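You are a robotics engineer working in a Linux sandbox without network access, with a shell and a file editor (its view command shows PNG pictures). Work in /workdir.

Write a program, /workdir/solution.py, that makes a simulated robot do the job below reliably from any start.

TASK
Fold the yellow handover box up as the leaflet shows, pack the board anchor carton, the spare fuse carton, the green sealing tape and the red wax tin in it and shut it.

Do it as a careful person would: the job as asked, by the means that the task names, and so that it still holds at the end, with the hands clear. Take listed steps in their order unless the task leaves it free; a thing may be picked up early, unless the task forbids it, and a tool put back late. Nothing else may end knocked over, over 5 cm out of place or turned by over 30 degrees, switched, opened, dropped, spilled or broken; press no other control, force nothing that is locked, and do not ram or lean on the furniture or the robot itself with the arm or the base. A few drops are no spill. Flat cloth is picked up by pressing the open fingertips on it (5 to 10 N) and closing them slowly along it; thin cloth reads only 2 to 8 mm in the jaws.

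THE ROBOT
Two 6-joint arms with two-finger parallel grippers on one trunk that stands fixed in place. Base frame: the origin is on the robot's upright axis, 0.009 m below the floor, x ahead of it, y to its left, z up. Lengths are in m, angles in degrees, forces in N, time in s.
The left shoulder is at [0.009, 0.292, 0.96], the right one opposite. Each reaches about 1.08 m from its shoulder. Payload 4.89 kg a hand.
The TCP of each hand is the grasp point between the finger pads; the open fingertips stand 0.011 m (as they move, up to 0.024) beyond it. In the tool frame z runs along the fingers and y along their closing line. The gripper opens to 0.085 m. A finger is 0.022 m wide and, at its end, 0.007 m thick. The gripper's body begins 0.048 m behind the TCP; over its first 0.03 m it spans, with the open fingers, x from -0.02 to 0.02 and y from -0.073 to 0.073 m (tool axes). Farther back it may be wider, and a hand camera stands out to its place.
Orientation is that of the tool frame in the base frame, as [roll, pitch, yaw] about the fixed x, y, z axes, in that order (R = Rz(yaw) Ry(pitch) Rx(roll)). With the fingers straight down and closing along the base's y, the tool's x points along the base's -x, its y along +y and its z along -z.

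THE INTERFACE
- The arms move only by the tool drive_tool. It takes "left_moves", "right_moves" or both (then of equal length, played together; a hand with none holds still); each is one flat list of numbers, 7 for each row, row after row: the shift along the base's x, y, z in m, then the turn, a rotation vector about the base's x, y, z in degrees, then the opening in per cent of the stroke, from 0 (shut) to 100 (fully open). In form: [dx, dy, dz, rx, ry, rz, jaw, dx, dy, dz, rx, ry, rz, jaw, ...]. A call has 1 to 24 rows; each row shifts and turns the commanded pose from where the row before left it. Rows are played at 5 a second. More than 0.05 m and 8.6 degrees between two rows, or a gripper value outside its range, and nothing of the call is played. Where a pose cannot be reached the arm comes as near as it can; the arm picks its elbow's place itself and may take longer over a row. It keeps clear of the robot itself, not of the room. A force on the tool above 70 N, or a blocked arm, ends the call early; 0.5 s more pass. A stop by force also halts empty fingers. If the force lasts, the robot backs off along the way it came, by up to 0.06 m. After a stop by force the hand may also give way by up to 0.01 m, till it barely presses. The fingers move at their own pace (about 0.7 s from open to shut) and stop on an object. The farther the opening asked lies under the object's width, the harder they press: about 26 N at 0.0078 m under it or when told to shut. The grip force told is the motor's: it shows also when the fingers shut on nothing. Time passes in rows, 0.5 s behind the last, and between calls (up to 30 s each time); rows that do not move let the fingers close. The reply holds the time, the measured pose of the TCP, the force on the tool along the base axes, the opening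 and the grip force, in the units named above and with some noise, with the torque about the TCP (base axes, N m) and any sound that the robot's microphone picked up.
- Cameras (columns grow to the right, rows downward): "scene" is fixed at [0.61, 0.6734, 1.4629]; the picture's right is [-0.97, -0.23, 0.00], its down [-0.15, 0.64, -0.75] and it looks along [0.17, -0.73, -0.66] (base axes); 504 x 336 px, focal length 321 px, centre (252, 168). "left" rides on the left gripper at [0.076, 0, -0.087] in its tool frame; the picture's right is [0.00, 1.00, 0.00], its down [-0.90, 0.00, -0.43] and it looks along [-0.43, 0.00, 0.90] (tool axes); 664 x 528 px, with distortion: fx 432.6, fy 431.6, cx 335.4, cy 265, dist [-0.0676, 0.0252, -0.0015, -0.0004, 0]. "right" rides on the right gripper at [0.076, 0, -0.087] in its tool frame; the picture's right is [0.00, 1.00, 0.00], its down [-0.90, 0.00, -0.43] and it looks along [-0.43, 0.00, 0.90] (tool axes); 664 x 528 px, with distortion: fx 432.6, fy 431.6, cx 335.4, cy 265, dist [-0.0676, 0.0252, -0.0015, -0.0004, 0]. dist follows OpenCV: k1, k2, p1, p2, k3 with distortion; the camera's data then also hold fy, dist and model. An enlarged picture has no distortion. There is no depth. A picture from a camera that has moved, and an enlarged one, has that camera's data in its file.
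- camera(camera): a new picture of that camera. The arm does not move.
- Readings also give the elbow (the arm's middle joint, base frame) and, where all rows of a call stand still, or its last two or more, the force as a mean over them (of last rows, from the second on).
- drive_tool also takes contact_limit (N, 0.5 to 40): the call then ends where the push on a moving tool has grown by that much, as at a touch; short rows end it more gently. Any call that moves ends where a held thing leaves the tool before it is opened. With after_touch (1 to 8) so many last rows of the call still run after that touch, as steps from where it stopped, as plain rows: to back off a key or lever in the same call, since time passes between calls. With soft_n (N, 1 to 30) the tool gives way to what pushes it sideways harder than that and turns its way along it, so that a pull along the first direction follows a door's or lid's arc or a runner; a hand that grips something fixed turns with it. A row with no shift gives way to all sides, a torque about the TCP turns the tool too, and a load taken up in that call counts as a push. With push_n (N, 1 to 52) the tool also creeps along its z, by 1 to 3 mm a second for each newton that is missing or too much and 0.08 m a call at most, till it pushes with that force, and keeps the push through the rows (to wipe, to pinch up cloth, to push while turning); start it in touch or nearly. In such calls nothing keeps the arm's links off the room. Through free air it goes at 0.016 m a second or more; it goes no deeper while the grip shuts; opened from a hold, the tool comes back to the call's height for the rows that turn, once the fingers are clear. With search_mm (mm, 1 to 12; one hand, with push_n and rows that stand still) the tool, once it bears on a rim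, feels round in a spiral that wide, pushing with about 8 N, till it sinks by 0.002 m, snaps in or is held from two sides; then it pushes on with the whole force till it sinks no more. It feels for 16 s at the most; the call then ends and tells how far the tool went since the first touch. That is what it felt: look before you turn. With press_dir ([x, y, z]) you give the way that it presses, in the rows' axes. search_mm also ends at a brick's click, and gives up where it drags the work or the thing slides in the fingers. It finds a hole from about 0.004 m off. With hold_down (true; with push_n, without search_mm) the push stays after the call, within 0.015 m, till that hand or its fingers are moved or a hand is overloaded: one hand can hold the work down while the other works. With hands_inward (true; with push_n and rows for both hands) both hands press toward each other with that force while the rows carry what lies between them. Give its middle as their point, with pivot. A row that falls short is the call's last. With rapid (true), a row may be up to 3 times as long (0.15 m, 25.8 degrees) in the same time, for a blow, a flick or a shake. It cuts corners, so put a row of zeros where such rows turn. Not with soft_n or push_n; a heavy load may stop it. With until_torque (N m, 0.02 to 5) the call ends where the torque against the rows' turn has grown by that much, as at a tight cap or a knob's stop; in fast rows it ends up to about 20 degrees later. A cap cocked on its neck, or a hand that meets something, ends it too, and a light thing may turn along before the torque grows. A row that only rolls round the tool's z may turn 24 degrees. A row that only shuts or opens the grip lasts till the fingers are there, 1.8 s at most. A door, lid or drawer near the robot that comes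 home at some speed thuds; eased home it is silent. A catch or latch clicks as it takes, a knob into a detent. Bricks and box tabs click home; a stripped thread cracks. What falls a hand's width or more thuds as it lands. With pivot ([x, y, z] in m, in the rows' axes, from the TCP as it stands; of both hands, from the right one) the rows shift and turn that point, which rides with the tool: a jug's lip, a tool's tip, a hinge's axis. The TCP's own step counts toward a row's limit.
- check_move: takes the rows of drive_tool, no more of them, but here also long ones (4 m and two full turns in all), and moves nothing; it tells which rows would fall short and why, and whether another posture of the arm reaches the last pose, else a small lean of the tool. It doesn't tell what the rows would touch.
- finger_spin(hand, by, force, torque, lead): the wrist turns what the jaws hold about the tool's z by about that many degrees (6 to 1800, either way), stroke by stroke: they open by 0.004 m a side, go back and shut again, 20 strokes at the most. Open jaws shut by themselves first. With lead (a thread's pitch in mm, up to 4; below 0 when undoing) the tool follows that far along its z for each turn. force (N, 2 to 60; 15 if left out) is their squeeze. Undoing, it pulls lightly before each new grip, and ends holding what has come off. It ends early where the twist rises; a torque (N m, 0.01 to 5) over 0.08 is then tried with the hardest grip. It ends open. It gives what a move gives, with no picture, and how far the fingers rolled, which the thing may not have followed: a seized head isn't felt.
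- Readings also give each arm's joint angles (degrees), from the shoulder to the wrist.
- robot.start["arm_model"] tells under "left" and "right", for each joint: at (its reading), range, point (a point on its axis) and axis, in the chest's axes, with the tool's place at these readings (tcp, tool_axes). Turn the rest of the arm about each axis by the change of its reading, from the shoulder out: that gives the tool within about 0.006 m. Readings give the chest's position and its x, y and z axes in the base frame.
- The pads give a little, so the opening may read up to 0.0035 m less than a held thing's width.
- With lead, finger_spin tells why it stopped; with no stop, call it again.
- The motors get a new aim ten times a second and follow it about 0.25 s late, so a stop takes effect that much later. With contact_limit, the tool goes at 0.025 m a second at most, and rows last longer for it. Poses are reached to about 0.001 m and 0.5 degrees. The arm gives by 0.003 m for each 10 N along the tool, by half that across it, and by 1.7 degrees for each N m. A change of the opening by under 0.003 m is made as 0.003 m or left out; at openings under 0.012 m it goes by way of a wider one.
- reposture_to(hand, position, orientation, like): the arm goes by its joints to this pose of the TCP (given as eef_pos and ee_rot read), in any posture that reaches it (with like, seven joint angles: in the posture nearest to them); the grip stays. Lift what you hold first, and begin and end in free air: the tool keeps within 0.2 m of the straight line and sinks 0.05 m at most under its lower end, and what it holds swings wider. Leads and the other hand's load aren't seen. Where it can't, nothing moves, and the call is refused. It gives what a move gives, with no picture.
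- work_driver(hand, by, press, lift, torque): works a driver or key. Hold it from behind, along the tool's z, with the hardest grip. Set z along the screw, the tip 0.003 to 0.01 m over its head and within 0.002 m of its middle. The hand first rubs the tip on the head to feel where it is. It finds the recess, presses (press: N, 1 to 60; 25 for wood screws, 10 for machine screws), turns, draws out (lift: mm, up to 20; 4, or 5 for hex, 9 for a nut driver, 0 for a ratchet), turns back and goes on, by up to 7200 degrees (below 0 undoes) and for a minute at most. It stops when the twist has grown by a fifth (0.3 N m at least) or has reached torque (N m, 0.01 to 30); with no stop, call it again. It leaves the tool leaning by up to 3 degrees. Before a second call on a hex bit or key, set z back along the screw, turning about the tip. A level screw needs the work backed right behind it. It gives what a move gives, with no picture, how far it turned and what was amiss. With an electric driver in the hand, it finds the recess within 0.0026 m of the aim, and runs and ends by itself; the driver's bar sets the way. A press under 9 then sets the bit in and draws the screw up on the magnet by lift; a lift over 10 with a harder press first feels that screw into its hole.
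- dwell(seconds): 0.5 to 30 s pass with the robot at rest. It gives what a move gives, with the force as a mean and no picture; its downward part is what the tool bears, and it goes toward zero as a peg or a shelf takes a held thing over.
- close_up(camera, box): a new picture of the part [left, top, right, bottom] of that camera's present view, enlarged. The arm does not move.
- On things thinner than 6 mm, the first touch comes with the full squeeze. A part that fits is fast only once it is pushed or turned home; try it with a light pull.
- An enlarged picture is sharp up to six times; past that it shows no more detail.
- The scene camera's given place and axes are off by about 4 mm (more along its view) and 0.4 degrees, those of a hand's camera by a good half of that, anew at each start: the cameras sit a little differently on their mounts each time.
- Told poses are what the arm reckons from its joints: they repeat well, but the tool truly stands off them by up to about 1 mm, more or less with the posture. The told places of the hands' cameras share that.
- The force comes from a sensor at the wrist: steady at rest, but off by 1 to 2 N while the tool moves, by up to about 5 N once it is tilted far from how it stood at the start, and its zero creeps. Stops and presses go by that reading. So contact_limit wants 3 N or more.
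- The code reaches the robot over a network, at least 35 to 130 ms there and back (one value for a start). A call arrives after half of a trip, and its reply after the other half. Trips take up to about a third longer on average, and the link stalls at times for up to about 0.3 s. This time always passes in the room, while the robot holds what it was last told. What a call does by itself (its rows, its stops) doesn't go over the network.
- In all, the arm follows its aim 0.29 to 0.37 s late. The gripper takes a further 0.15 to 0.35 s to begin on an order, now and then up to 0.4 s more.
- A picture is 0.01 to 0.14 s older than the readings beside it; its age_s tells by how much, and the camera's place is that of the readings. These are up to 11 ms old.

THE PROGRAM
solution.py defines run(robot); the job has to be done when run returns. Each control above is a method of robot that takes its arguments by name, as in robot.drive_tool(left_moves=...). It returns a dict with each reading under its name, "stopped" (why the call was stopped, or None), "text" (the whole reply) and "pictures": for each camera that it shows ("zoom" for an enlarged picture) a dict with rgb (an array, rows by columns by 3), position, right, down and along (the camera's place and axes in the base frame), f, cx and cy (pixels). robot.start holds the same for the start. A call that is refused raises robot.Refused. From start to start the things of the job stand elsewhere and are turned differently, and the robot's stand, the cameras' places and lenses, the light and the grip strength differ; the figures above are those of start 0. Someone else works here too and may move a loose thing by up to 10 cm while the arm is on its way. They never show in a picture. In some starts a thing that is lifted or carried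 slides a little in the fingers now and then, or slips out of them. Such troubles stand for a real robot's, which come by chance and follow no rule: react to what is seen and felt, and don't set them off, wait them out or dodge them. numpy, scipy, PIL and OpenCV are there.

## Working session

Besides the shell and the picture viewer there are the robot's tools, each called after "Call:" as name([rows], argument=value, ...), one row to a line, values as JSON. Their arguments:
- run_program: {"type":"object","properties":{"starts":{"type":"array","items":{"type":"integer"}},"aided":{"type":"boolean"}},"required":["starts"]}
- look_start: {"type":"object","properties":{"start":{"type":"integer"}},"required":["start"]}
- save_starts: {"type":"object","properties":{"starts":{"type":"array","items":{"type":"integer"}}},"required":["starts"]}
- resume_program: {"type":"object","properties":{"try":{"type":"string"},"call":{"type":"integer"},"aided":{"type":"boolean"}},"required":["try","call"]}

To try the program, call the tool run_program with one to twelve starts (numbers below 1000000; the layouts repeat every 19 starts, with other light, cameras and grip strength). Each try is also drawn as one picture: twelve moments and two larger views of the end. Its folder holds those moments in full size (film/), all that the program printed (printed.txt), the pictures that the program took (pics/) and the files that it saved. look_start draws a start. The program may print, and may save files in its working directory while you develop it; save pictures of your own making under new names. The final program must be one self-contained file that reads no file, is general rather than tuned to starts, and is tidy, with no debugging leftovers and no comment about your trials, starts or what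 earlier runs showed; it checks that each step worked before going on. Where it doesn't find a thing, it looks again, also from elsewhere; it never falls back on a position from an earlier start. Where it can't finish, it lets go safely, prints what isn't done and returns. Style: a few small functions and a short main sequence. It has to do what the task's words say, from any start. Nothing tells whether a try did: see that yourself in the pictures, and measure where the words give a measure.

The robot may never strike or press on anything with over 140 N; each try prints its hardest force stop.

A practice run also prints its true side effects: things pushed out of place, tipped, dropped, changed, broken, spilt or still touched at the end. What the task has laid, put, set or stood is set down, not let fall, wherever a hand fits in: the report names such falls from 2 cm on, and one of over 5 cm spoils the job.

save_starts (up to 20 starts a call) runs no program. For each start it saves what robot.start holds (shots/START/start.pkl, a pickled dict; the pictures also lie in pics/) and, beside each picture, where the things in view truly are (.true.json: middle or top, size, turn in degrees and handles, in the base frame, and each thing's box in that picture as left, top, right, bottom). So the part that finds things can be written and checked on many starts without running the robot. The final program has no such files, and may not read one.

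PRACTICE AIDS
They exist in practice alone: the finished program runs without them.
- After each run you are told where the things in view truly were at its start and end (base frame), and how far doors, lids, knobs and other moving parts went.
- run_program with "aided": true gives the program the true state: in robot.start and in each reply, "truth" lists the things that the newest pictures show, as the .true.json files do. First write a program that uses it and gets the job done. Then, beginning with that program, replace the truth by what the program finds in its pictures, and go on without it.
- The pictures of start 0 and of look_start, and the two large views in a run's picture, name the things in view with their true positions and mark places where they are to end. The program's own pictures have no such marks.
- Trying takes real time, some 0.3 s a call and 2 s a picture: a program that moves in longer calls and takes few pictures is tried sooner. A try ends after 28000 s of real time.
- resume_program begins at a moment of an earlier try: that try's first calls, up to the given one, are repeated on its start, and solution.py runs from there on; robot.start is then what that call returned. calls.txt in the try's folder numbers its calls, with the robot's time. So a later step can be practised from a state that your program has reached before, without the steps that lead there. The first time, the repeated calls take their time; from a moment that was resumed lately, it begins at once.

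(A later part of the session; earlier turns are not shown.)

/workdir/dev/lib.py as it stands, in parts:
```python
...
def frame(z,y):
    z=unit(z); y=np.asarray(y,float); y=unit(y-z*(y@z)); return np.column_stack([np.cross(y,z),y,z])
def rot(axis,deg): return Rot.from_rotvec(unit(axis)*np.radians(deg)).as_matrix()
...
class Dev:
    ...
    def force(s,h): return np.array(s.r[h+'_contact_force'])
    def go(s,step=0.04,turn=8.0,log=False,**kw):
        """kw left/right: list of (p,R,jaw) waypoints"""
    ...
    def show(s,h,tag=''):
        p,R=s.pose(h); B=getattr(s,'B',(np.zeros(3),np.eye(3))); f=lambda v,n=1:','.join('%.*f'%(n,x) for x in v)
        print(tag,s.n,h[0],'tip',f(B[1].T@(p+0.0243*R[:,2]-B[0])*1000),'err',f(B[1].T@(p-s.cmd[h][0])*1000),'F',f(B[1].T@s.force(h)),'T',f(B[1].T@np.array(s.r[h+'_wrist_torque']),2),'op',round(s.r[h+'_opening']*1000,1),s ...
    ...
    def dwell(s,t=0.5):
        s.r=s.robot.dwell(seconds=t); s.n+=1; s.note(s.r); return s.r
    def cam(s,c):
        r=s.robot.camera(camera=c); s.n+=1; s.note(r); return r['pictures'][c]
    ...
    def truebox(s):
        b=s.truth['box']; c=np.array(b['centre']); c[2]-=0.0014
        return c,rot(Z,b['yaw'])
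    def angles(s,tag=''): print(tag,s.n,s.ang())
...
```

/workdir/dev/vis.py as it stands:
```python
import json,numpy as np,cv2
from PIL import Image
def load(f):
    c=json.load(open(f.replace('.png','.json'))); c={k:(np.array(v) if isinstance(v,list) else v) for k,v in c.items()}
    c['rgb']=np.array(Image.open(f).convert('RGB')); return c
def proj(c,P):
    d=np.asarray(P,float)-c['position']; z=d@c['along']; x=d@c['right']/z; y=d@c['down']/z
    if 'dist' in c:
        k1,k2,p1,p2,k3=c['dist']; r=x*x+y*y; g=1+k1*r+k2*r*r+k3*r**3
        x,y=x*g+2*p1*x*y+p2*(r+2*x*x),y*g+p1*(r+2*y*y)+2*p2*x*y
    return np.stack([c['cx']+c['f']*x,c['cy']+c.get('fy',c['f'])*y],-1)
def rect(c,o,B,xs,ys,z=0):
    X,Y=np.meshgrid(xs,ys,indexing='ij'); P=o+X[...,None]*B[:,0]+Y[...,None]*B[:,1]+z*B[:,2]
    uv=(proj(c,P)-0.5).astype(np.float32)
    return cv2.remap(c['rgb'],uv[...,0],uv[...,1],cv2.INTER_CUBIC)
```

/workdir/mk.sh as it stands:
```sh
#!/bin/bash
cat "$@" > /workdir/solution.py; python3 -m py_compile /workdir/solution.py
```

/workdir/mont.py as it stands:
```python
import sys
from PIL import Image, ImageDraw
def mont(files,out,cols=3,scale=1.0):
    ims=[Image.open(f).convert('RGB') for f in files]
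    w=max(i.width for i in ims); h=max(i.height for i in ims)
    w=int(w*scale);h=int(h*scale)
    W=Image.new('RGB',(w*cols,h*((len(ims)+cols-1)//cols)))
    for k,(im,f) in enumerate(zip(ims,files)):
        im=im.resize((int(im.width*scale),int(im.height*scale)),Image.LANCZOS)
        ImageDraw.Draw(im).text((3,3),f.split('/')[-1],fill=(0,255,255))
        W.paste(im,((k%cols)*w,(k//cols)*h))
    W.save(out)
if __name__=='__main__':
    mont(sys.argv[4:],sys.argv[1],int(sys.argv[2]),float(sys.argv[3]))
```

View /workdir/tmp/m.png

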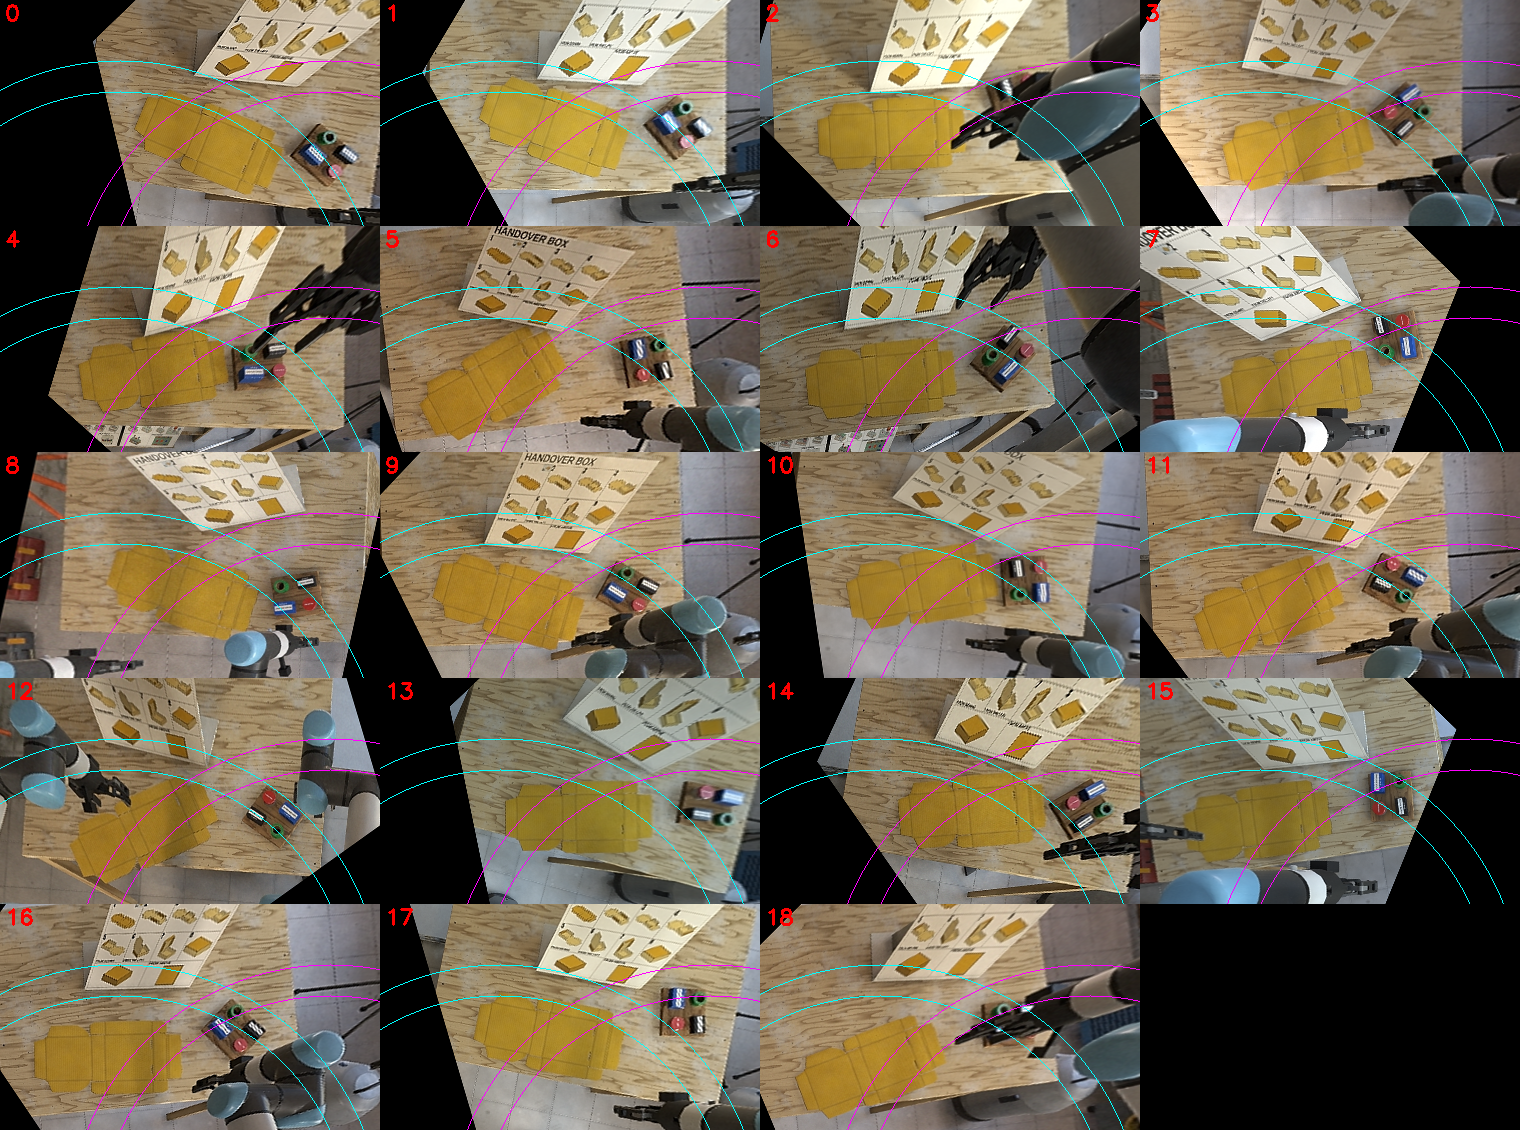

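```bash
cd /workdir; python3 - <<'EOF'
import sys; sys.path.insert(0,'dev')
from vis import *
ims=[]
for f in ['018','024','028']:
    c=load(f'runs/003_start7/pics/{f}_left.png')
    B=np.array([[0,1,0],[0,0,1],[1,0,0]],float)
    zs=np.arange(0.33,-0.04,-0.0005); xs=np.arange(-0.13,0.12,0.0005)
    im=rect(c,np.array([0.55,-0.25,1.0]),B,zs,xs); im=(255*(im/255.)**0.55).astype(np.uint8)
    for z in range(-20,330,20):
        v=int((0.33-z/1000)/0.0005); cv2.line(im,(0,v),(500,v),(255,0,0) if z%100==0 else (255,160,160),1) if z%100==0 else cv2.line(im,(0,v),(40,v),(255,0,0)); cv2.putText(im,str(z),(2,v-2),0,0.4,(255,255,0))
    for x in range(-100,101,20):
        u=int((x/1000+0.13)/0.0005); cv2.line(im,(u,400),(u,410),(255,0,0));cv2.line(im,(u,600),(u,610),(255,0,0)); cv2.putText(im,str(x),(u-12,398),0,0.35,(255,255,0))
    ims.append(im)
Image.fromarray(np.hstack(ims)).save('tmp/m.png')
EOF
cat > dev/e8.py <<'EOF'
def run(robot):
    d=Dev(robot); c,B=d.truebox(); B=rot(Z,9.7); c=np.array([0.7356,0.1877,c[2]]); d.B=(c,B)
    W=lambda *p: c+B@np.array(p)/1000
    def tip(p,R,j=0): return (W(*p)-0.0243*R[:,2],R,j)
    def pad(p,R,sg): return (W(*p)-0.0113*R[:,2]-sg*0.0425*R[:,1],R,100)
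    RR=B@frame([0.0,0.9,-1],Y)
    RL=B@rot(Y,-6)@frame(-Z,X)
    y=40
    d.go(left=pad((-165,y,60),RL,-1),right=tip((-30,-50,60),RR))
    d.go(left=pad((-150,y,2),RL,-1),right=tip((-30,-50,10),RR),log=True)
    d.go(right=tip((-35,-50,-14),RR),step=0.003,log=True)
    d.cam('right')
    for x in np.arange(-144,-125,1.5):
        d.go(left=pad((x,y,-0.5),RL,-1)); d.show('left',x)
        if (B.T@d.force('left'))[0]<-8: break
    r=-x-91.5
    for a in (5,10,15,20,25,30,35,40,45,50,55,60,70,80):
        s,co=np.sin(np.radians(a)),np.cos(np.radians(a))
        d.go(left=pad((-91.5-r*co,y,r*s-0.5),RL,-1),step=0.002)
        F=B.T@d.force('left')-[0,0,0.4]; q=np.radians(d.truth['left side']['now'])
        Fr=-F[0]*np.cos(q)+F[2]*np.sin(q); Ft=-F[0]*np.sin(q)-F[2]*np.cos(q)
        d.show('left','%d r%.1f Fr%.1f Ft%.1f'%(a,r,Fr,Ft))
        if np.hypot(Fr,Ft)<1.5: break
        r-=np.clip((9-Fr)*0.3,-2,2)
    d.cam('right')
    d.go(left=pad((-165,y,80),RL,-1),step=0.01,log=True)
    if d.truth['left side']['now']<10: return
    RL=B@frame([0.7,-0.2,-1],Y)
    for A in (60,90,110,130,150,165):
        a0=d.truth['left side']['now']
        d.go(left=tip((-175,y,80),RL)); d.go(left=tip((-175,y,10),RL))
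        path=[]
        for a in np.arange(25,A+1,5):
            s,co=np.sin(np.radians(a)),np.cos(np.radians(a)); n=np.array([s,0,co]); Rb=B.T@RL
            sup=11*abs(n@Rb[:,0])+5*abs(n@Rb[:,1])+1.4
            path.append(tip(np.array([-91.5-42*co,y,1.4+42*s])-sup*n,RL))
        d.go(left=path,step=0.01); d.show('left',A)
        d.go(left=path[::-1][1:14]+[tip((-175,y,60),RL)],step=0.02); d.cam('right'); d.angles('rest')
    d.dwell(20); d.angles('rest')
EOF
./mk.sh dev/lib.py dev/e8.py
```

```text
(no output)
```

Call:
run_program(starts=[7], aided=true)

```text
start 7: the program ran to its end; ended at 127 s after 59 calls; force stops 0; side effects: spares is still touched; picture: runs/011_start7/film.png
truly, at the start (base frame, m): yellow handover box middle [0.736, 0.188, 0.739], turned 10.0 degrees; board anchor carton middle [0.86, -0.182, 0.76], turned -172.0 degrees; yellow handover box inside top [0.735, 0.189, 0.741], turned 10.0 degrees; spare fuse carton middle [0.942, -0.078, 0.76], turned -166.0 degrees; green sealing tape middle [0.844, -0.097, 0.759], turned -169.0 degrees; red wax tin middle [0.958, -0.163, 0.76], turned -169.0 degrees; yellow handover box lid middle [0.695, 0.426, 0.739], turned to 0.0 degrees (shut 90.0, open 0.0); yellow handover box back wall middle [0.715, 0.309, 0.739], turned to -0.0 degrees (shut 90.0, open 0.0); yellow handover box left lid wing middle [0.588, 0.411, 0.739], turned to 0.0 degrees (shut 90.0, open 0.0); yellow handover box left back ear middle [0.599, 0.289, 0.739], turned to 0.0 degrees (shut 90.0, open 0.0); yellow handover box right lid wing middle [0.801, 0.447, 0.739], turned to 0.0 degrees (shut 90.0, open 0.0); yellow handover box lid flap middle [0.676, 0.537, 0.739], turned to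 0.0 degrees (shut 90.0, open 0.0); yellow handover box right back ear middle [0.831, 0.328, 0.739], turned to 0.0 degrees (shut 90.0, open 0.0); yellow handover box left front ear middle [0.64, 0.047, 0.739], turned to -0.0 degrees (shut 90.0, open 0.0); yellow handover box left side middle [0.619, 0.168, 0.739], turned to 0.0 degrees (shut 90.0, open 0.0); yellow handover box inner wall middle [0.766, 0.008, 0.739], turned to -0.0 degrees (shut 90.0, open 0.0)
truly, at the end (base frame, m): yellow handover box middle [0.737, 0.187, 0.739], turned 9.0 degrees; board anchor carton middle [0.86, -0.182, 0.76], turned -172.0 degrees; yellow handover box inside top [0.737, 0.189, 0.741], turned 9.0 degrees; spare fuse carton middle [0.942, -0.078, 0.76], turned -166.0 degrees; green sealing tape middle [0.844, -0.097, 0.759], turned -169.0 degrees; red wax tin middle [0.958, -0.163, 0.76], turned -169.0 degrees; yellow handover box front wall middle [0.756, 0.066, 0.739], turned to 0.0 degrees (shut 90.0, open 0.0); yellow handover box left front ear middle [0.656, 0.051, 0.765], turned to -10.1 degrees (shut 90.0, open 0.0); yellow handover box left side middle [0.642, 0.173, 0.766], turned to 80.4 degrees (shut 90.0, open 0.0); yellow handover box wall top middle [0.761, 0.036, 0.739], turned to -0.0 degrees (shut 90.0, open 0.0); yellow handover box inner wall middle [0.765, 0.007, 0.739], turned to -0.0 degrees (shut 90.0, open 0.0); yellow handover box left back ear middle [0.618, 0.292, 0.765], turned to -10.1 degrees (shut 90.0, open 0.0); yellow handover box right front ear middle [0.873, 0.085, 0.739], turned to 0.0 degrees (shut 90.0, open 0.0); yellow handover box right side middle [0.854, 0.206, 0.739], turned to 0.0 degrees (shut 90.0, open 0.0); yellow handover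 box back wall middle [0.718, 0.309, 0.739], turned to 0.0 degrees (shut 90.0, open 0.0); yellow handover box left lid wing middle [0.592, 0.412, 0.739], turned to 0.0 degrees (shut 90.0, open 0.0)
truly, parts that move: yellow handover box lid turns from 90 (shut) to 0 (open) degrees: 0 at the start, 0 to 0 on the way, 0 at the end; yellow handover box back wall turns from 90 (shut) to 0 (open) degrees: -0 at the start, -0 to -0 on the way, 0 at the end; yellow handover box left lid wing turns from 90 (shut) to 0 (open) degrees: 0 at the start, 0 to 0 on the way, 0 at the end; yellow handover box left back ear turns from 90 (shut) to 0 (open) degrees: 0 at the start, -25.5 to 0 on the way, -10.1 at the end; yellow handover box right lid wing turns from 90 (shut) to 0 (open) degrees: 0 at the start, 0 to 0 on the way, 0 at the end; yellow handover box lid flap turns from 90 (shut) to 0 (open) degrees: 0 at the start, 0 to 0 on the way, 0 at the end; yellow handover box right back ear turns from 90 (shut) to 0 (open) degrees: 0 at the start, 0 to 0 on the way, 0 at the end; yellow handover box left front ear turns from 90 (shut) to 0 (open) degrees: -0 at the start, -25.6 to -0 on the way, -10.1 at the end
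```

```bash
cd /workdir; ./lg
```

```text
 2 l tip -107.2,39.9,-6.9 err -0.7,-0.1,-0.4 F -0.2,0.1,0.6 T 0.01,-0.01,0.00 op 85.2 | 0,0,1 y10 t0 
 2 r tip -30.2,-50.5,9.9 err -0.3,-0.4,-0.1 F -2.1,-0.8,2.7 T -0.20,-0.16,-0.20 op 0.0 | 0,0,1 y10 t0 
 3 r tip -30.3,-50.4,5.9 err 4.5,-0.7,19.6 F 0.4,-0.7,39.1 T -0.02,-0.07,-0.28 op 0.0 | 0,0,1 y10 t0 
-144.0 5 l tip -101.2,39.9,-8.3 err -0.7,-0.1,0.7 F 0.3,0.5,2.1 T 0.01,0.01,-0.02 op 85.2 | 0,0,1 y10 t0 
-142.5 6 l tip -100.4,39.8,-8.5 err -1.4,-0.2,0.5 F -2.6,0.8,5.0 T 0.01,0.17,-0.02 op 85.2 | 0,0,1 y10 t0 
-141.0 7 l tip -99.8,39.8,-8.5 err -2.2,-0.1,0.5 F -3.5,-1.0,3.3 T -0.03,0.13,0.03 op 85.2 | 0,0,1 y10 t0 
-139.5 8 l tip -99.6,39.8,-8.7 err -3.4,-0.2,0.3 F -6.8,0.5,3.8 T -0.07,0.24,-0.02 op 85.6 | 0,0,1 y10 t0 
-138.0 9 l tip -99.5,39.9,-8.9 err -4.7,-0.1,0.1 F -10.4,-0.7,5.1 T -0.01,0.33,0.01 op 85.6 | 0,0,1 y10 t0 
5 r46.5 Fr9.3 Ft0.5 10 l tip -99.0,40.1,-6.9 err -4.5,0.1,-1.9 F -9.4,-0.7,0.2 T -0.01,0.14,0.00 op 85.6 | 0,0,1 y10 t0 ls=1
10 r46.6 Fr9.3 Ft1.9 11 l tip -98.8,40.2,-3.7 err -4.8,0.2,-2.8 F -9.5,-1.4,-0.6 T 0.07,0.09,0.01 op 85.6 | 0,0,1 y9 t0 ls=5
15 r46.7 Fr11.1 Ft3.9 12 l tip -97.6,40.4,0.3 err -4.4,0.4,-2.8 F -11.6,1.1,-1.5 T 0.00,0.02,-0.06 op 85.6 | 0,0,1 y9 t0 ls=9
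20 r47.3 Fr8.2 Ft4.5 13 l tip -96.8,40.4,3.8 err -4.3,0.4,-3.4 F -9.1,1.6,-2.0 T 0.03,-0.07,-0.10 op 85.6 | 1,0,1 y9 t0 ls=13
25 r47.1 Fr10.2 Ft5.2 14 l tip -95.5,40.5,7.5 err -4.7,0.5,-3.4 F -11.3,0.6,-1.4 T 0.12,0.02,-0.10 op 85.6 | 1,0,1 y9 t0 ls=18
30 r47.4 Fr8.2 Ft5.3 15 l tip -93.9,40.2,12.3 err -4.7,0.2,-2.4 F -9.7,2.2,-1.2 T 0.06,-0.00,-0.14 op 85.6 | 1,0,1 y9 t0 ls=23
35 r47.2 Fr9.1 Ft5.2 16 l tip -91.5,40.4,16.1 err -4.6,0.4,-2.0 F -10.4,4.3,0.1 T -0.05,0.13,-0.19 op 85.6 | 1,0,1 y9 t0 ls=28
40 r47.2 Fr10.3 Ft4.6 17 l tip -89.6,40.4,19.3 err -5.2,0.3,-2.0 F -11.2,2.9,2.0 T 0.08,0.26,-0.18 op 85.6 | 1,0,1 y9 t0 ls=32
45 r47.6 Fr10.4 Ft5.3 18 l tip -86.6,40.5,23.2 err -4.7,0.4,-1.5 F -11.4,4.5,2.6 T 0.04,0.17,-0.23 op 85.6 | 1,0,1 y9 t0 ls=37
50 r48.0 Fr10.7 Ft4.8 19 l tip -83.8,40.3,26.7 err -4.7,0.3,-1.1 F -11.1,3.4,4.1 T 0.05,0.23,-0.21 op 85.6 | 1,0,1 y9 t0 ls=42
55 r48.5 Fr9.1 Ft5.2 20 l tip -80.4,40.3,29.9 err -4.3,0.3,-0.8 F -10.0,2.2,3.6 T 0.09,0.18,-0.14 op 85.6 | 1,0,1 y9 t0 ls=47
60 r48.6 Fr9.9 Ft4.8 21 l tip -76.7,40.4,33.3 err -4.1,0.4,0.3 F -9.8,3.2,5.4 T 0.07,0.29,-0.18 op 85.6 | 1,0,1 y9 t0 ls=52
70 r48.8 Fr10.8 Ft4.1 22 l tip -68.4,40.4,38.6 err -3.5,0.4,1.7 F -8.4,2.4,8.3 T 0.06,0.46,-0.16 op 85.6 | 1,0,1 y9 t0 ls=63
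80 r49.4 Fr10.8 Ft4.0 23 l tip -59.2,40.3,42.0 err -2.3,0.3,2.4 F -6.8,1.2,9.7 T 0.11,0.50,-0.12 op 85.6 | 1,0,1 y9 t0 ls=74
 25 l tip -121.9,39.6,71.1 err -0.5,-0.4,-0.4 F -0.1,-0.6,0.2 T 0.10,-0.01,0.00 op 85.2 | 1,0,1 y9 t0 ls=35
60 28 l tip -124.7,40.4,30.0 err -1.4,0.3,-1.5 F -1.5,0.8,0.0 T 0.01,0.02,-0.05 op 0.0 | 1,0,1 y9 t0 ls=54
rest 30 | 1,0,1 y9 t0 ls=35
90 33 l tip -104.3,40.4,42.3 err -1.9,0.4,-1.0 F -3.9,0.8,0.5 T 0.03,0.10,-0.02 op 0.0 | 1,0,1 y9 t0 ls=84
rest 35 | 1,0,1 y9 t0 ls=40
110 38 l tip -86.7,40.5,44.1 err -1.7,0.4,0.4 F -3.9,-0.0,-0.4 T -0.03,0.08,-0.08 op 0.0 | 1,0,1 y9 t0 ls=105
rest 40 | 1,-1,1 y9 t0 ls=52
130 44 l tip -69.2,40.6,38.0 err -0.8,0.6,1.2 F -3.0,0.1,1.3 T 0.02,0.05,-0.06 op 0.0 | 1,-1,1 y9 t0 ls=126
rest 46 | 1,-1,1 y9 t0 ls=63
150 50 l tip -58.8,40.8,28.7 err -2.2,0.7,3.5 F -7.6,1.4,6.2 T -0.01,-0.07,-0.07 op 0.0 | 1,-1,1 y9 t0 lbe=-11 lfe=-12 ls=141
rest 52 | 1,-1,1 y9 t0 lbe=-1 lfe=-1 ls=73
165 56 l tip -56.5,40.9,25.0 err -4.0,0.9,7.0 F -12.1,1.9,15.4 T -0.01,0.17,-0.04 op 0.0 | 1,-1,1 y9 t0 lbe=-25 lfe=-25 ls=146
rest 58 | 1,-1,1 y9 t0 lbe=-10 lfe=-10 ls=80
rest 59 | 1,-1,1 y9 t0 lbe=-10 lfe=-10 ls=80
```

View /workdir/tmp/m.png

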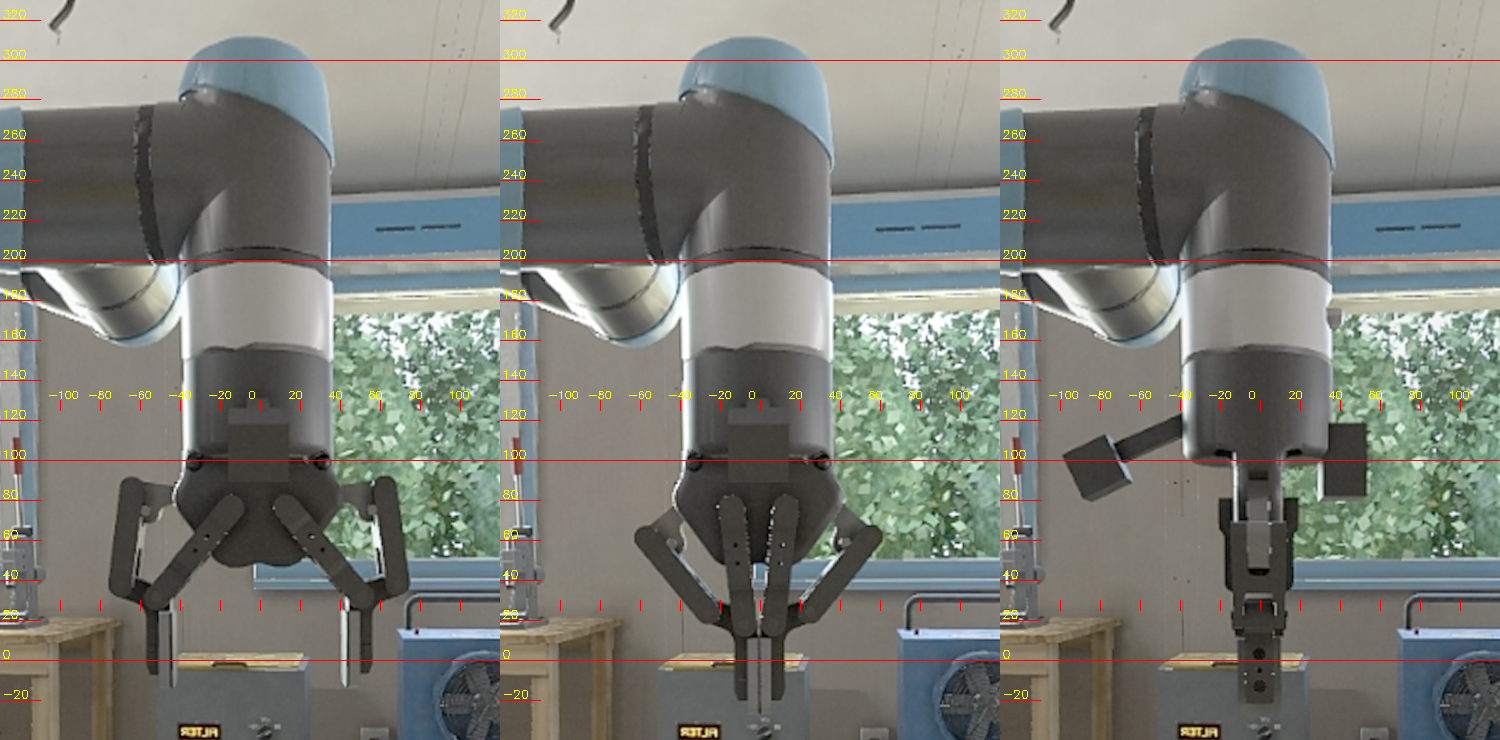

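```bash
cd /workdir
cat > dev/core.py <<'EOF'
import numpy as np
import cv2
from scipy.spatial.transform import Rotation

X, Y, Z = np.eye(3)
CARD = 2.8
HALF_X, HALF_Y = 91.5, 96.5
EAR_Y = 93.2


def unit(v):
    return np.asarray(v, float) / np.linalg.norm(v)


def sin(deg):
    return np.sin(np.radians(deg))


def cos(deg):
    return np.cos(np.radians(deg))


def turn(axis, deg):
    return Rotation.from_rotvec(unit(axis) * deg, degrees=True).as_matrix()


def pointing(camera_side, lean_to=X, lean=0.0):
    """Tool axes: fingers down, the camera on the given side, then the wrist leaning toward lean_to."""
    x = unit(camera_side)
    return turn(np.cross(Z, lean_to), lean) @ np.column_stack([x, np.cross(-Z, x), -Z])


def finger_length(gap):
    return np.interp(gap, [0, 8, 21, 32, 43, 54, 64, 75, 85], [24.3, 24.6, 24.3, 23.6, 22.4, 20.6, 18.3, 15.1, 11.3])


def pose(point, axes, gap=0.0, finger=None):
    """Way point that puts the fingertips' middle, or the pad edge of the finger on that side, at point."""
    tcp = np.asarray(point, float) - finger_length(gap) * axes[:, 2]
    if finger is not None:
        tcp = tcp - np.sign(axes[:, 1] @ finger) * axes[:, 1] * gap / 2
    return tcp, axes, gap


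class Failed(Exception):
    pass


class Rig:
    """The two hands, driven in millimetres in a movable work frame."""

    def __init__(self, robot):
        self.robot = robot
        self.origin, self.axes = np.zeros(3), np.eye(3)
        self.reading = robot.dwell(seconds=0.5)
        self.aim = {hand: self.measured(hand) for hand in ("left", "right")}
        self.heard = ""

    def measured(self, hand):
        axes = Rotation.from_euler("xyz", self.reading[hand + "_ee_rot"], degrees=True).as_matrix()
        return np.array(self.reading[hand + "_eef_pos"]) * 1000, axes, min(85, self.gap(hand))

    def gap(self, hand):
        return self.reading[hand + "_opening"] * 1000

    def force(self, hand):
        return self.axes.T @ self.reading[hand + "_contact_force"]

    def local(self, way_point):
        tcp, axes, gap = way_point
        return self.axes.T @ (tcp - self.origin), self.axes.T @ axes, gap

    def tip(self, hand, finger=None):
        tcp, axes, gap = self.local(self.measured(hand))
        return tcp - pose((0, 0, 0), axes, gap, finger)[0]

    def shifted(self, hand, by=(0, 0, 0), gap=None):
        tcp, axes, old_gap = self.local(self.aim[hand])
        return tcp + by, axes, old_gap if gap is None else gap

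    def rows(self, hand, path, step):
        rows, aims = [], []
        p0, r0, g0 = self.aim[hand]
        for tcp, axes, gap in path:
            p1, r1 = self.origin + self.axes @ tcp, self.axes @ axes
            spin = Rotation.from_matrix(r1 @ r0.T).as_rotvec(degrees=True)
            n = int(max(np.linalg.norm(p1 - p0) / step, np.linalg.norm(spin) / 8)) + 1
            for i in range(1, n + 1):
                g = g0 + (gap - g0) * i / n
                rows.append([*(p1 - p0) / n / 1000, *spin / n, np.clip(g / 0.85, 0, 100)])
                aims.append((p0 + (p1 - p0) * i / n, Rotation.from_rotvec(spin * i / n, degrees=True).as_matrix() @ r0, g))
            p0, r0, g0 = p1, r1, gap
        return rows, aims

    def move(self, hand, *path, step=30, **options):
        """Drives through the way points; False if the move was stopped on the way."""
        rows, aims = self.rows(hand, path, step)
        for i in range(0, len(rows), 24):
            moves = np.ravel(rows[i:i + 24]).tolist()
            self.reading = self.robot.drive_tool(**{hand + "_moves": moves}, **options)
            self.aim[hand] = aims[i:i + 24][-1]
            if self.reading["stopped"]:
                self.aim[hand] = (*self.measured(hand)[:2], self.aim[hand][2])
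                return False
        return True
EOF
cat > dev/dbg.py <<'EOF'

# ---- development aids ----
import builtins, pickle, os
def print(*a):
    with open('log.txt','a') as f: builtins.print(*a,file=f)
def _f(v,n=0): return ','.join('%.*f'%(n,x) for x in v)
class Spy:
    def __init__(s,robot):
        s._r=robot; s.start=robot.start; s.Refused=robot.Refused; s.n=CALL0; s.truth={}; s.fresh=set(); s.rig=None; s.note(robot.start); s.quiet=False
    def note(s,r):
        if r.get('truth'):
            s.fresh=set()
            for t in r['truth']:
                k=t['name'].replace('yellow handover box','').strip() or 'box'; s.truth[k]=t; s.fresh.add(k)
    def ang(s):
        b=s.truth.get('box'); g=s.rig
        if not b or g is None: return ''
        q=g.axes.T@(np.array(b['centre'])*1000-g.origin); yaw=b['yaw']-np.degrees(np.arctan2(g.axes[1,0],g.axes[0,0]))
        return '| %s y%.1f t%d '%(_f(q),yaw,b['tilt'])+' '.join(''.join(w[0] for w in k.split())+'=%.0f'%t['now'] for k,t in sorted(s.truth.items()) if 'now' in t and abs(t['now'])>0.5 and k in s.fresh)
    def __getattr__(s,name):
        fn=getattr(s._r,name)
        def call(**kw):
            r=fn(**kw); s.n+=1; s.note(r); g=s.rig
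            if name=='drive_tool' and g is not None:
                extra=[l for l in r['text'].split('\n') if not l.startswith(('left_','right_','chest','time_s','left joints','right joints'))]
                extra=' | '.join(extra).replace('the force on the tool changed by as much as was asked; the commanded pose now lies on the row\'s line, as far along as the tool got','touch')[:260]
                g.reading=r
                for h in ('left','right'):
                    if h+'_moves' in kw and (extra or not s.quiet):
                        print(s.n,h[0].upper(),_f(g.tip(h)),'g%.0f'%g.gap(h),'F',_f(g.force(h),1),s.ang(),extra)
            return r
        return call
def true_frame(rig):
    s=rig.robot; b=s.truth['box']; c=np.array(b['centre'])*1000; yaw=b['yaw']
    A=[];B=[]
    for k,q in (('left side',(-91.5,0)),('right side',(91.5,0)),('back wall',(0,96.5)),('front wall',(0,-96.5))):
        if k in s.fresh: A.append(q);B.append(np.array(s.truth[k]['pivot'][:2])*1000)
    A=np.array(A+[(0,0)]);B=np.array(B+[c[:2]])
    rig.axes=turn(Z,yaw); xy=(B-A@rig.axes[:2,:2].T).mean(0)
    z=rig.origin[2] or (b['foot_top_z'][0]*1000+b['foot_top_z'][1]*1000-2.8+c[2]-1.4)/3
    rig.origin=np.array([*xy,z])
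def snap(rig,c=(0,0,30),r=170):
    s=rig.robot
    if not hasattr(s,'_sc') or not isinstance(s._sc,dict): pass
    cam=SC[0] if SC else s.camera(camera='scene')['pictures']['scene']
    SC[:]=[cam]
    d=(rig.origin+rig.axes@np.array(c,float))/1000-cam['position']; z=d@cam['along']; u=cam['cx']+cam['f']*(d@cam['right'])/z; v=cam['cy']+cam['f']*(d@cam['down'])/z; w=cam['f']*r/1000/z
    s.close_up(camera='scene',box=[int(max(0,u-w)),int(max(0,v-w/1.5)),int(min(504,u+w)),int(min(336,v+w/1.5))]); print(s.n,'snap',s.ang())
SC=[]
def checkpoint(rig,name):
    pickle.dump(dict(n=rig.robot.n,state={k:v for k,v in rig.__dict__.items() if k not in('robot','reading')}),open('cp_%s.pkl'%name,'wb')); print('== checkpoint',name,rig.robot.n)
def begin(robot):
    spy=Spy(robot); rig=Rig(spy); spy.rig=rig
    if RESUME: rig.__dict__.update(pickle.loads(RESUME)['state'])
    return rig
EOF
sed -i "/if not hasattr(s,'_sc')/d" dev/dbg.py
cat > mk.py <<'EOF'
#!/usr/bin/env python3
"""mk.py [runNNN:checkpoint] files... -> solution.py"""
import sys,glob,pickle,py_compile
a=sys.argv[1:]; head='RESUME=None; CALL0=0\n'
if ':' in a[0]:
    r,c=a.pop(0).split(':'); d=glob.glob('/workdir/runs/%s_*'%r)[0]; b=open(d+'/cp_%s.pkl'%c,'rb').read(); n=pickle.loads(b)['n']
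    head='RESUME=%r; CALL0=%d\n'%(b,n); print('resume',d.split('/')[-1],n)
open('/workdir/solution.py','w').write(head+''.join(open('/workdir/dev/%s.py'%f).read()+'\n' for f in a))
py_compile.compile('/workdir/solution.py',doraise=True)
EOF
chmod +x mk.py
cat > dev/fold.py <<'EOF'

def hold_down(rig, hand, point, lean_to, lean=40, force=30):
    """Presses the shut fingers on the card at point."""
    axes = pointing(-np.asarray(lean_to), lean_to, lean)
    spot = np.array([*point, CARD + 11 * sin(lean)])
    rig.move(hand, pose(spot + 90 * Z, axes), pose(spot + 6 * Z, axes))
    if rig.move(hand, pose(spot - 8 * Z, axes), step=2, contact_limit=4):
        raise Failed("the card is not under the holding hand")
    rig.move(hand, rig.shifted(hand, -Z * force / 2.0), step=4)


def let_go(rig, hand, away):
    rig.move(hand, rig.shifted(hand, 20 * Z), step=8)
    rig.move(hand, rig.shifted(hand, 90 * Z), rig.shifted(hand, 90 * Z + away))


def swing(hinge, out, radius, angle, behind=0.0):
    """The point of a panel that is folded up by angle about its hinge; behind is the way off its outer side."""
    return hinge + radius * (cos(angle) * out + sin(angle) * Z) + behind * (sin(angle) * out - cos(angle) * Z)


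def pry_up(rig, hand, axes, hinge, out, width, to=60, press=10):
    """Lifts a flat panel by pressing one pad against its edge and going along the edge's arc."""
    def at(radius, angle=0, up=0.0):
        return pose(swing(hinge, out, radius, angle) + (up - CARD / 2) * Z, axes, 85, out)

    for attempt in range(3):
        rig.move(hand, at(width + 7, up=70), at(width + 7, up=5))
        free = rig.force(hand)
        rig.move(hand, at(width + 7, up=-3), step=1, contact_limit=3)
        level = rig.tip(hand, out)[2] - 0.7
        rig.move(hand, at(width - 8, up=level), step=1.5, contact_limit=6)
        radius = (rig.tip(hand, out) - hinge) @ out - press * 0.45
        rig.move(hand, at(radius, up=level))
        for angle in range(10, to + 1, 10):
            rig.move(hand, at(radius, angle - 5, level), at(radius, angle, level), step=3)
            pressure = (rig.force(hand) - free) @ (cos(angle) * out + sin(angle) * Z)
            if np.linalg.norm(rig.force(hand) - free) < 1.8:
                break
            radius -= np.clip((press - pressure) * 0.25, -1.5, 1.5)
        else:
            rig.move(hand, at(width + 10, to), step=4)
            return
        press += 2
    raise Failed("a panel could not be lifted")


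def bend_over(rig, hand, axes, hinge, out, width, to):
    """Pushes a half raised panel over to that angle and lets it spring back slowly."""
    def at(angle):
        if angle < 95:
            point = swing(hinge, out, width, angle, CARD / 2) + 12 * axes[:, 2]
        else:
            point = swing(hinge, out, width - 12, angle, CARD / 2)
        return pose(point, axes, 85, out)

    outside = hinge + (width + 8) * out
    rig.move(hand, pose(outside + width * Z, axes, 85, out), pose(outside + 4 * Z, axes, 85, out))
    rig.move(hand, *[at(a) for a in np.linspace(20, to, 20)], step=12)
    rig.move(hand, *[at(a) for a in np.linspace(to, 45, 12)], pose(outside + 75 * Z, axes, 85, out))


def fold_panel(rig, hand, camera_side, hinge, out, width, to):
    axes = pointing(camera_side, out, 6)
    hinge = np.array([*hinge, CARD / 2])
    pry_up(rig, hand, axes, hinge, out, width)
    bend_over(rig, hand, axes, hinge, out, width, to)


def fold_ear(rig, hand, side, end, lean, squeeze):
    """Sweeps an ear round its hinge with one finger, then pinches it against its side wall."""
    axes = pointing(-end * Y, end * Y, lean)

    def at(inward, beyond, gap, z=16):
        return pose((side * (HALF_X - inward), end * (EAR_Y + beyond), z), axes, gap, -side * X)

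    rig.move(hand, at(-48, 28, 0, 90), at(-48, 28, 0))
    rig.move(hand, at(20, 28, 0), at(25, 25, 70), step=10)
    rig.move(hand, at(32, 10, 70, 22), at(32, -5, 70, 22), step=8)
    rig.move(hand, at(26, -32, 64, 20), step=8)
    for gap in (40, 25, 15, squeeze):
        rig.move(hand, at(gap / 2 + 2, -32, gap, 20), at(gap / 2 + 2, -32, gap, 20), step=4)
    rig.move(hand, at(26, -32, 64, 20), at(32, 0, 70, 22), at(30, 25, 70, 22), step=10)
    rig.move(hand, at(30, 25, 70, 90))
EOF
cat > dev/x1.py <<'EOF'
def run(robot):
    rig=begin(robot); true_frame(rig); snap(rig)
    hold_down(rig,'right',(0,-50),-Y)
    for s in (-1,1):
        fold_panel(rig,'left',Y,(s*HALF_X,45),s*X,52,135); snap(rig)
    checkpoint(rig,'sides')
    for s in (1,-1):
        true_frame(rig); snap(rig,(s*90,100,30),80)
        fold_ear(rig,'left',s,1,30,6); snap(rig)
    checkpoint(rig,'backears')
EOF
./mk.py core fold dbg x1
```

```text
(no output)
```

Call:
run_program(starts=[7], aided=true)

```text
start 7: the program crashed; ended at 35 s after 21 calls; force stops 0; side effects: spares is still touched; picture: runs/012_start7/film.png
truly, at the start (base frame, m): yellow handover box middle [0.736, 0.188, 0.739], turned 10.0 degrees; board anchor carton middle [0.86, -0.182, 0.76], turned -172.0 degrees; yellow handover box inside top [0.735, 0.189, 0.741], turned 10.0 degrees; spare fuse carton middle [0.942, -0.078, 0.76], turned -166.0 degrees; green sealing tape middle [0.844, -0.097, 0.759], turned -169.0 degrees; red wax tin middle [0.958, -0.163, 0.76], turned -169.0 degrees; yellow handover box lid middle [0.695, 0.426, 0.739], turned to 0.0 degrees (shut 90.0, open 0.0); yellow handover box back wall middle [0.715, 0.309, 0.739], turned to -0.0 degrees (shut 90.0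, open 0.0); yellow handover box left lid wing middle [0.588, 0.411, 0.739], turned to 0.0 degrees (shut 90.0, open 0.0); yellow handover box left back ear middle [0.599, 0.289, 0.739], turned to 0.0 degrees (shut 90.0, open 0.0); yellow handover box right lid wing middle [0.801, 0.447, 0.739], turned to 0.0 degrees (shut 90.0, open 0.0); yellow handover box lid flap middle [0.676, 0.537, 0.739], turned to 0.0 degrees (shut 90.0, open 0.0); yellow handover box right back ear middle [0.831, 0.328, 0.739], turned to 0.0 degrees (shut 90.0, open 0.0); yellow handover box left front ear middle [0.64, 0.047, 0.739], turned to -0.0 degrees (shut 90.0, open 0.0); yellow handover box left side middle [0.619, 0.168, 0.739], turned to 0.0 degrees (shut 90.0, open 0.0); yellow handover box inner wall middle [0.766, 0.008, 0.739], turned to -0.0 degrees (shut 90.0, open 0.0)
truly, at the end (base frame, m): yellow handover box middle [0.743, 0.189, 0.739], turned 10.0 degrees; board anchor carton middle [0.86, -0.182, 0.76], turned -172.0 degrees; yellow handover box inside top [0.743, 0.191, 0.741], turned 10.0 degrees; spare fuse carton middle [0.942, -0.078, 0.76], turned -166.0 degrees; green sealing tape middle [0.844, -0.097, 0.759], turned -169.0 degrees; red wax tin middle [0.958, -0.163, 0.76], turned -169.0 degrees; yellow handover box left side middle [0.626, 0.17, 0.739], turned to 0.2 degrees (shut 90.0, open 0.0); yellow handover box front wall middle [0.764, 0.068, 0.739], turned to 0.0 degrees (shut 90.0, open 0.0); yellow handover box left back ear middle [0.606, 0.291, 0.739], turned to 0.0 degrees (shut 90.0, open 0.0); yellow handover box wall top middle [0.769, 0.038, 0.739], turned to -0.0 degrees (shut 90.0, open 0.0); yellow handover box inner wall middle [0.773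, 0.009, 0.739], turned to -0.0 degrees (shut 90.0, open 0.0); yellow handover box left front ear middle [0.647, 0.049, 0.739], turned to 0.0 degrees (shut 90.0, open 0.0); yellow handover box back wall middle [0.722, 0.311, 0.739], turned to -0.0 degrees (shut 90.0, open 0.0); yellow handover box right front ear middle [0.88, 0.088, 0.739], turned to 0.0 degrees (shut 90.0, open 0.0); yellow handover box right side middle [0.859, 0.209, 0.739], turned to 0.0 degrees (shut 90.0, open 0.0); yellow handover box left lid wing middle [0.596, 0.413, 0.739], turned to 0.0 degrees (shut 90.0, open 0.0)
truly, parts that move: yellow handover box lid turns from 90 (shut) to 0 (open) degrees: 0 at the start, 0 to 0 on the way, 0 at the end; yellow handover box back wall turns from 90 (shut) to 0 (open) degrees: -0 at the start, -0 to -0 on the way, -0 at the end; yellow handover box left lid wing turns from 90 (shut) to 0 (open) degrees: 0 at the start, 0 to 0 on the way, 0 at the end; yellow handover box left back ear turns from 90 (shut) to 0 (open) degrees: 0 at the start, 0 to 0 on the way, 0 at the end; yellow handover box right lid wing turns from 90 (shut) to 0 (open) degrees: 0 at the start, 0 to 0 on the way, 0 at the end; yellow handover box lid flap turns from 90 (shut) to 0 (open) degrees: 0 at the start, 0 to 0 on the way, 0 at the end; yellow handover box right back ear turns from 90 (shut) to 0 (open) degrees: 0 at the start, 0 to 0 on the way, 0 at the end; yellow handover box left front ear turns from 90 (shut) to 0 (open) degrees: -0 at the start, -0 to -0 on the way, 0 at the end
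Traceback (most recent call last):
  File "solution.py", line 252, in run
    fold_panel(rig,'left',Y,(s*HALF_X,45),s*X,52,135); snap(rig)
    ~~~~~~~~~~^^^^^^^^^^^^^^^^^^^^^^^^^^^^^^^^^^^^^^^
  File "solution.py", line 173, in fold_panel
    pry_up(rig, hand, axes, hinge, out, width)
    ~~~~~~^^^^^^^^^^^^^^^^^^^^^^^^^^^^^^^^^^^^
  File "solution.py", line 152, in pry_up
    raise Failed("a panel could not be lifted")
<run_path>.Failed: a panel could not be lifted
```

```bash
cd /workdir; ./lg
```

```text
3 snap | -0,0,1 y0.0 t0 
4 R -0,-50,16 g0 F -1.8,-1.0,2.6 | -0,0,1 y0.0 t0  
5 R -0,-50,10 g0 F -2.2,-0.0,4.3 | -0,0,1 y0.0 t0  stopped in row 6 (right hand): touch
6 R -1,-51,10 g0 F -13.1,-3.7,32.9 | -0,0,1 y0.0 t0  
7 L -109,45,10 g85 F 0.1,0.1,0.8 | -0,0,1 y0.0 t0  
8 L -108,44,4 g85 F -1.0,0.9,3.1 | -0,0,1 y0.0 t0  stopped in row 9 (left hand): touch
9 L -101,45,4 g85 F -0.1,-0.1,1.1 | 2,-0,1 y0.0 t0  stopped in row 7 (left hand): touch
10 L -97,45,4 g85 F -2.0,0.2,3.4 | 4,0,1 y0.0 t0  
11 L -96,45,11 g85 F -0.3,0.2,0.3 | 5,0,1 y0.0 t0  
12 L -109,45,9 g85 F -0.2,0.1,0.2 | 5,0,1 y0.0 t0  
13 L -108,45,5 g85 F 0.4,-0.2,1.3 | 5,0,1 y0.0 t0  stopped in row 7 (left hand): touch
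14 L -104,45,5 g85 F -0.3,-0.0,0.8 | 5,0,1 y0.0 t0  stopped in row 5 (left hand): touch
15 L -99,45,4 g85 F -1.1,0.1,3.9 | 5,0,1 y0.0 t0  
16 L -97,45,12 g85 F -0.0,-0.2,0.6 | 5,0,1 y0.0 t0  
17 L -109,45,9 g85 F 0.2,-0.4,0.9 | 5,0,1 y0.0 t0  
18 L -109,45,5 g85 F 0.4,-0.1,1.4 | 5,0,1 y0.0 t0  stopped in row 7 (left hand): touch
19 L -100,46,5 g85 F 0.1,-0.3,1.1 | 5,0,1 y0.0 t0  stopped in row 8 (left hand): touch
20 L -96,45,4 g85 F -2.3,0.0,3.7 | 6,0,1 y0.0 t0  
21 L -94,45,11 g85 F -0.1,-0.1,0.2 | 7,-0,1 y0.0 t0  
```

```bash
cd /workdir; python3 - <<'EOF'
s=open('dev/fold.py').read()
s=s.replace("""    if rig.move(hand, pose(spot - 8 * Z""","""    free = rig.force(hand)
    if rig.move(hand, pose(spot - 8 * Z""")
s=s.replace("""    rig.move(hand, rig.shifted(hand, -Z * force / 2.0), step=4)
""","""    for share in (0.4, 0.8, 1, 1, 1):
        excess = rig.force(hand) - free - share * force * Z
        rig.move(hand, rig.shifted(hand, excess * (0.3, 0.3, 0.5)), step=4)
""").replace("force=30","force=38")
open('dev/fold.py','w').write(s)
EOF
./mk.py core fold dbg x1
```

```text
(no output)
```

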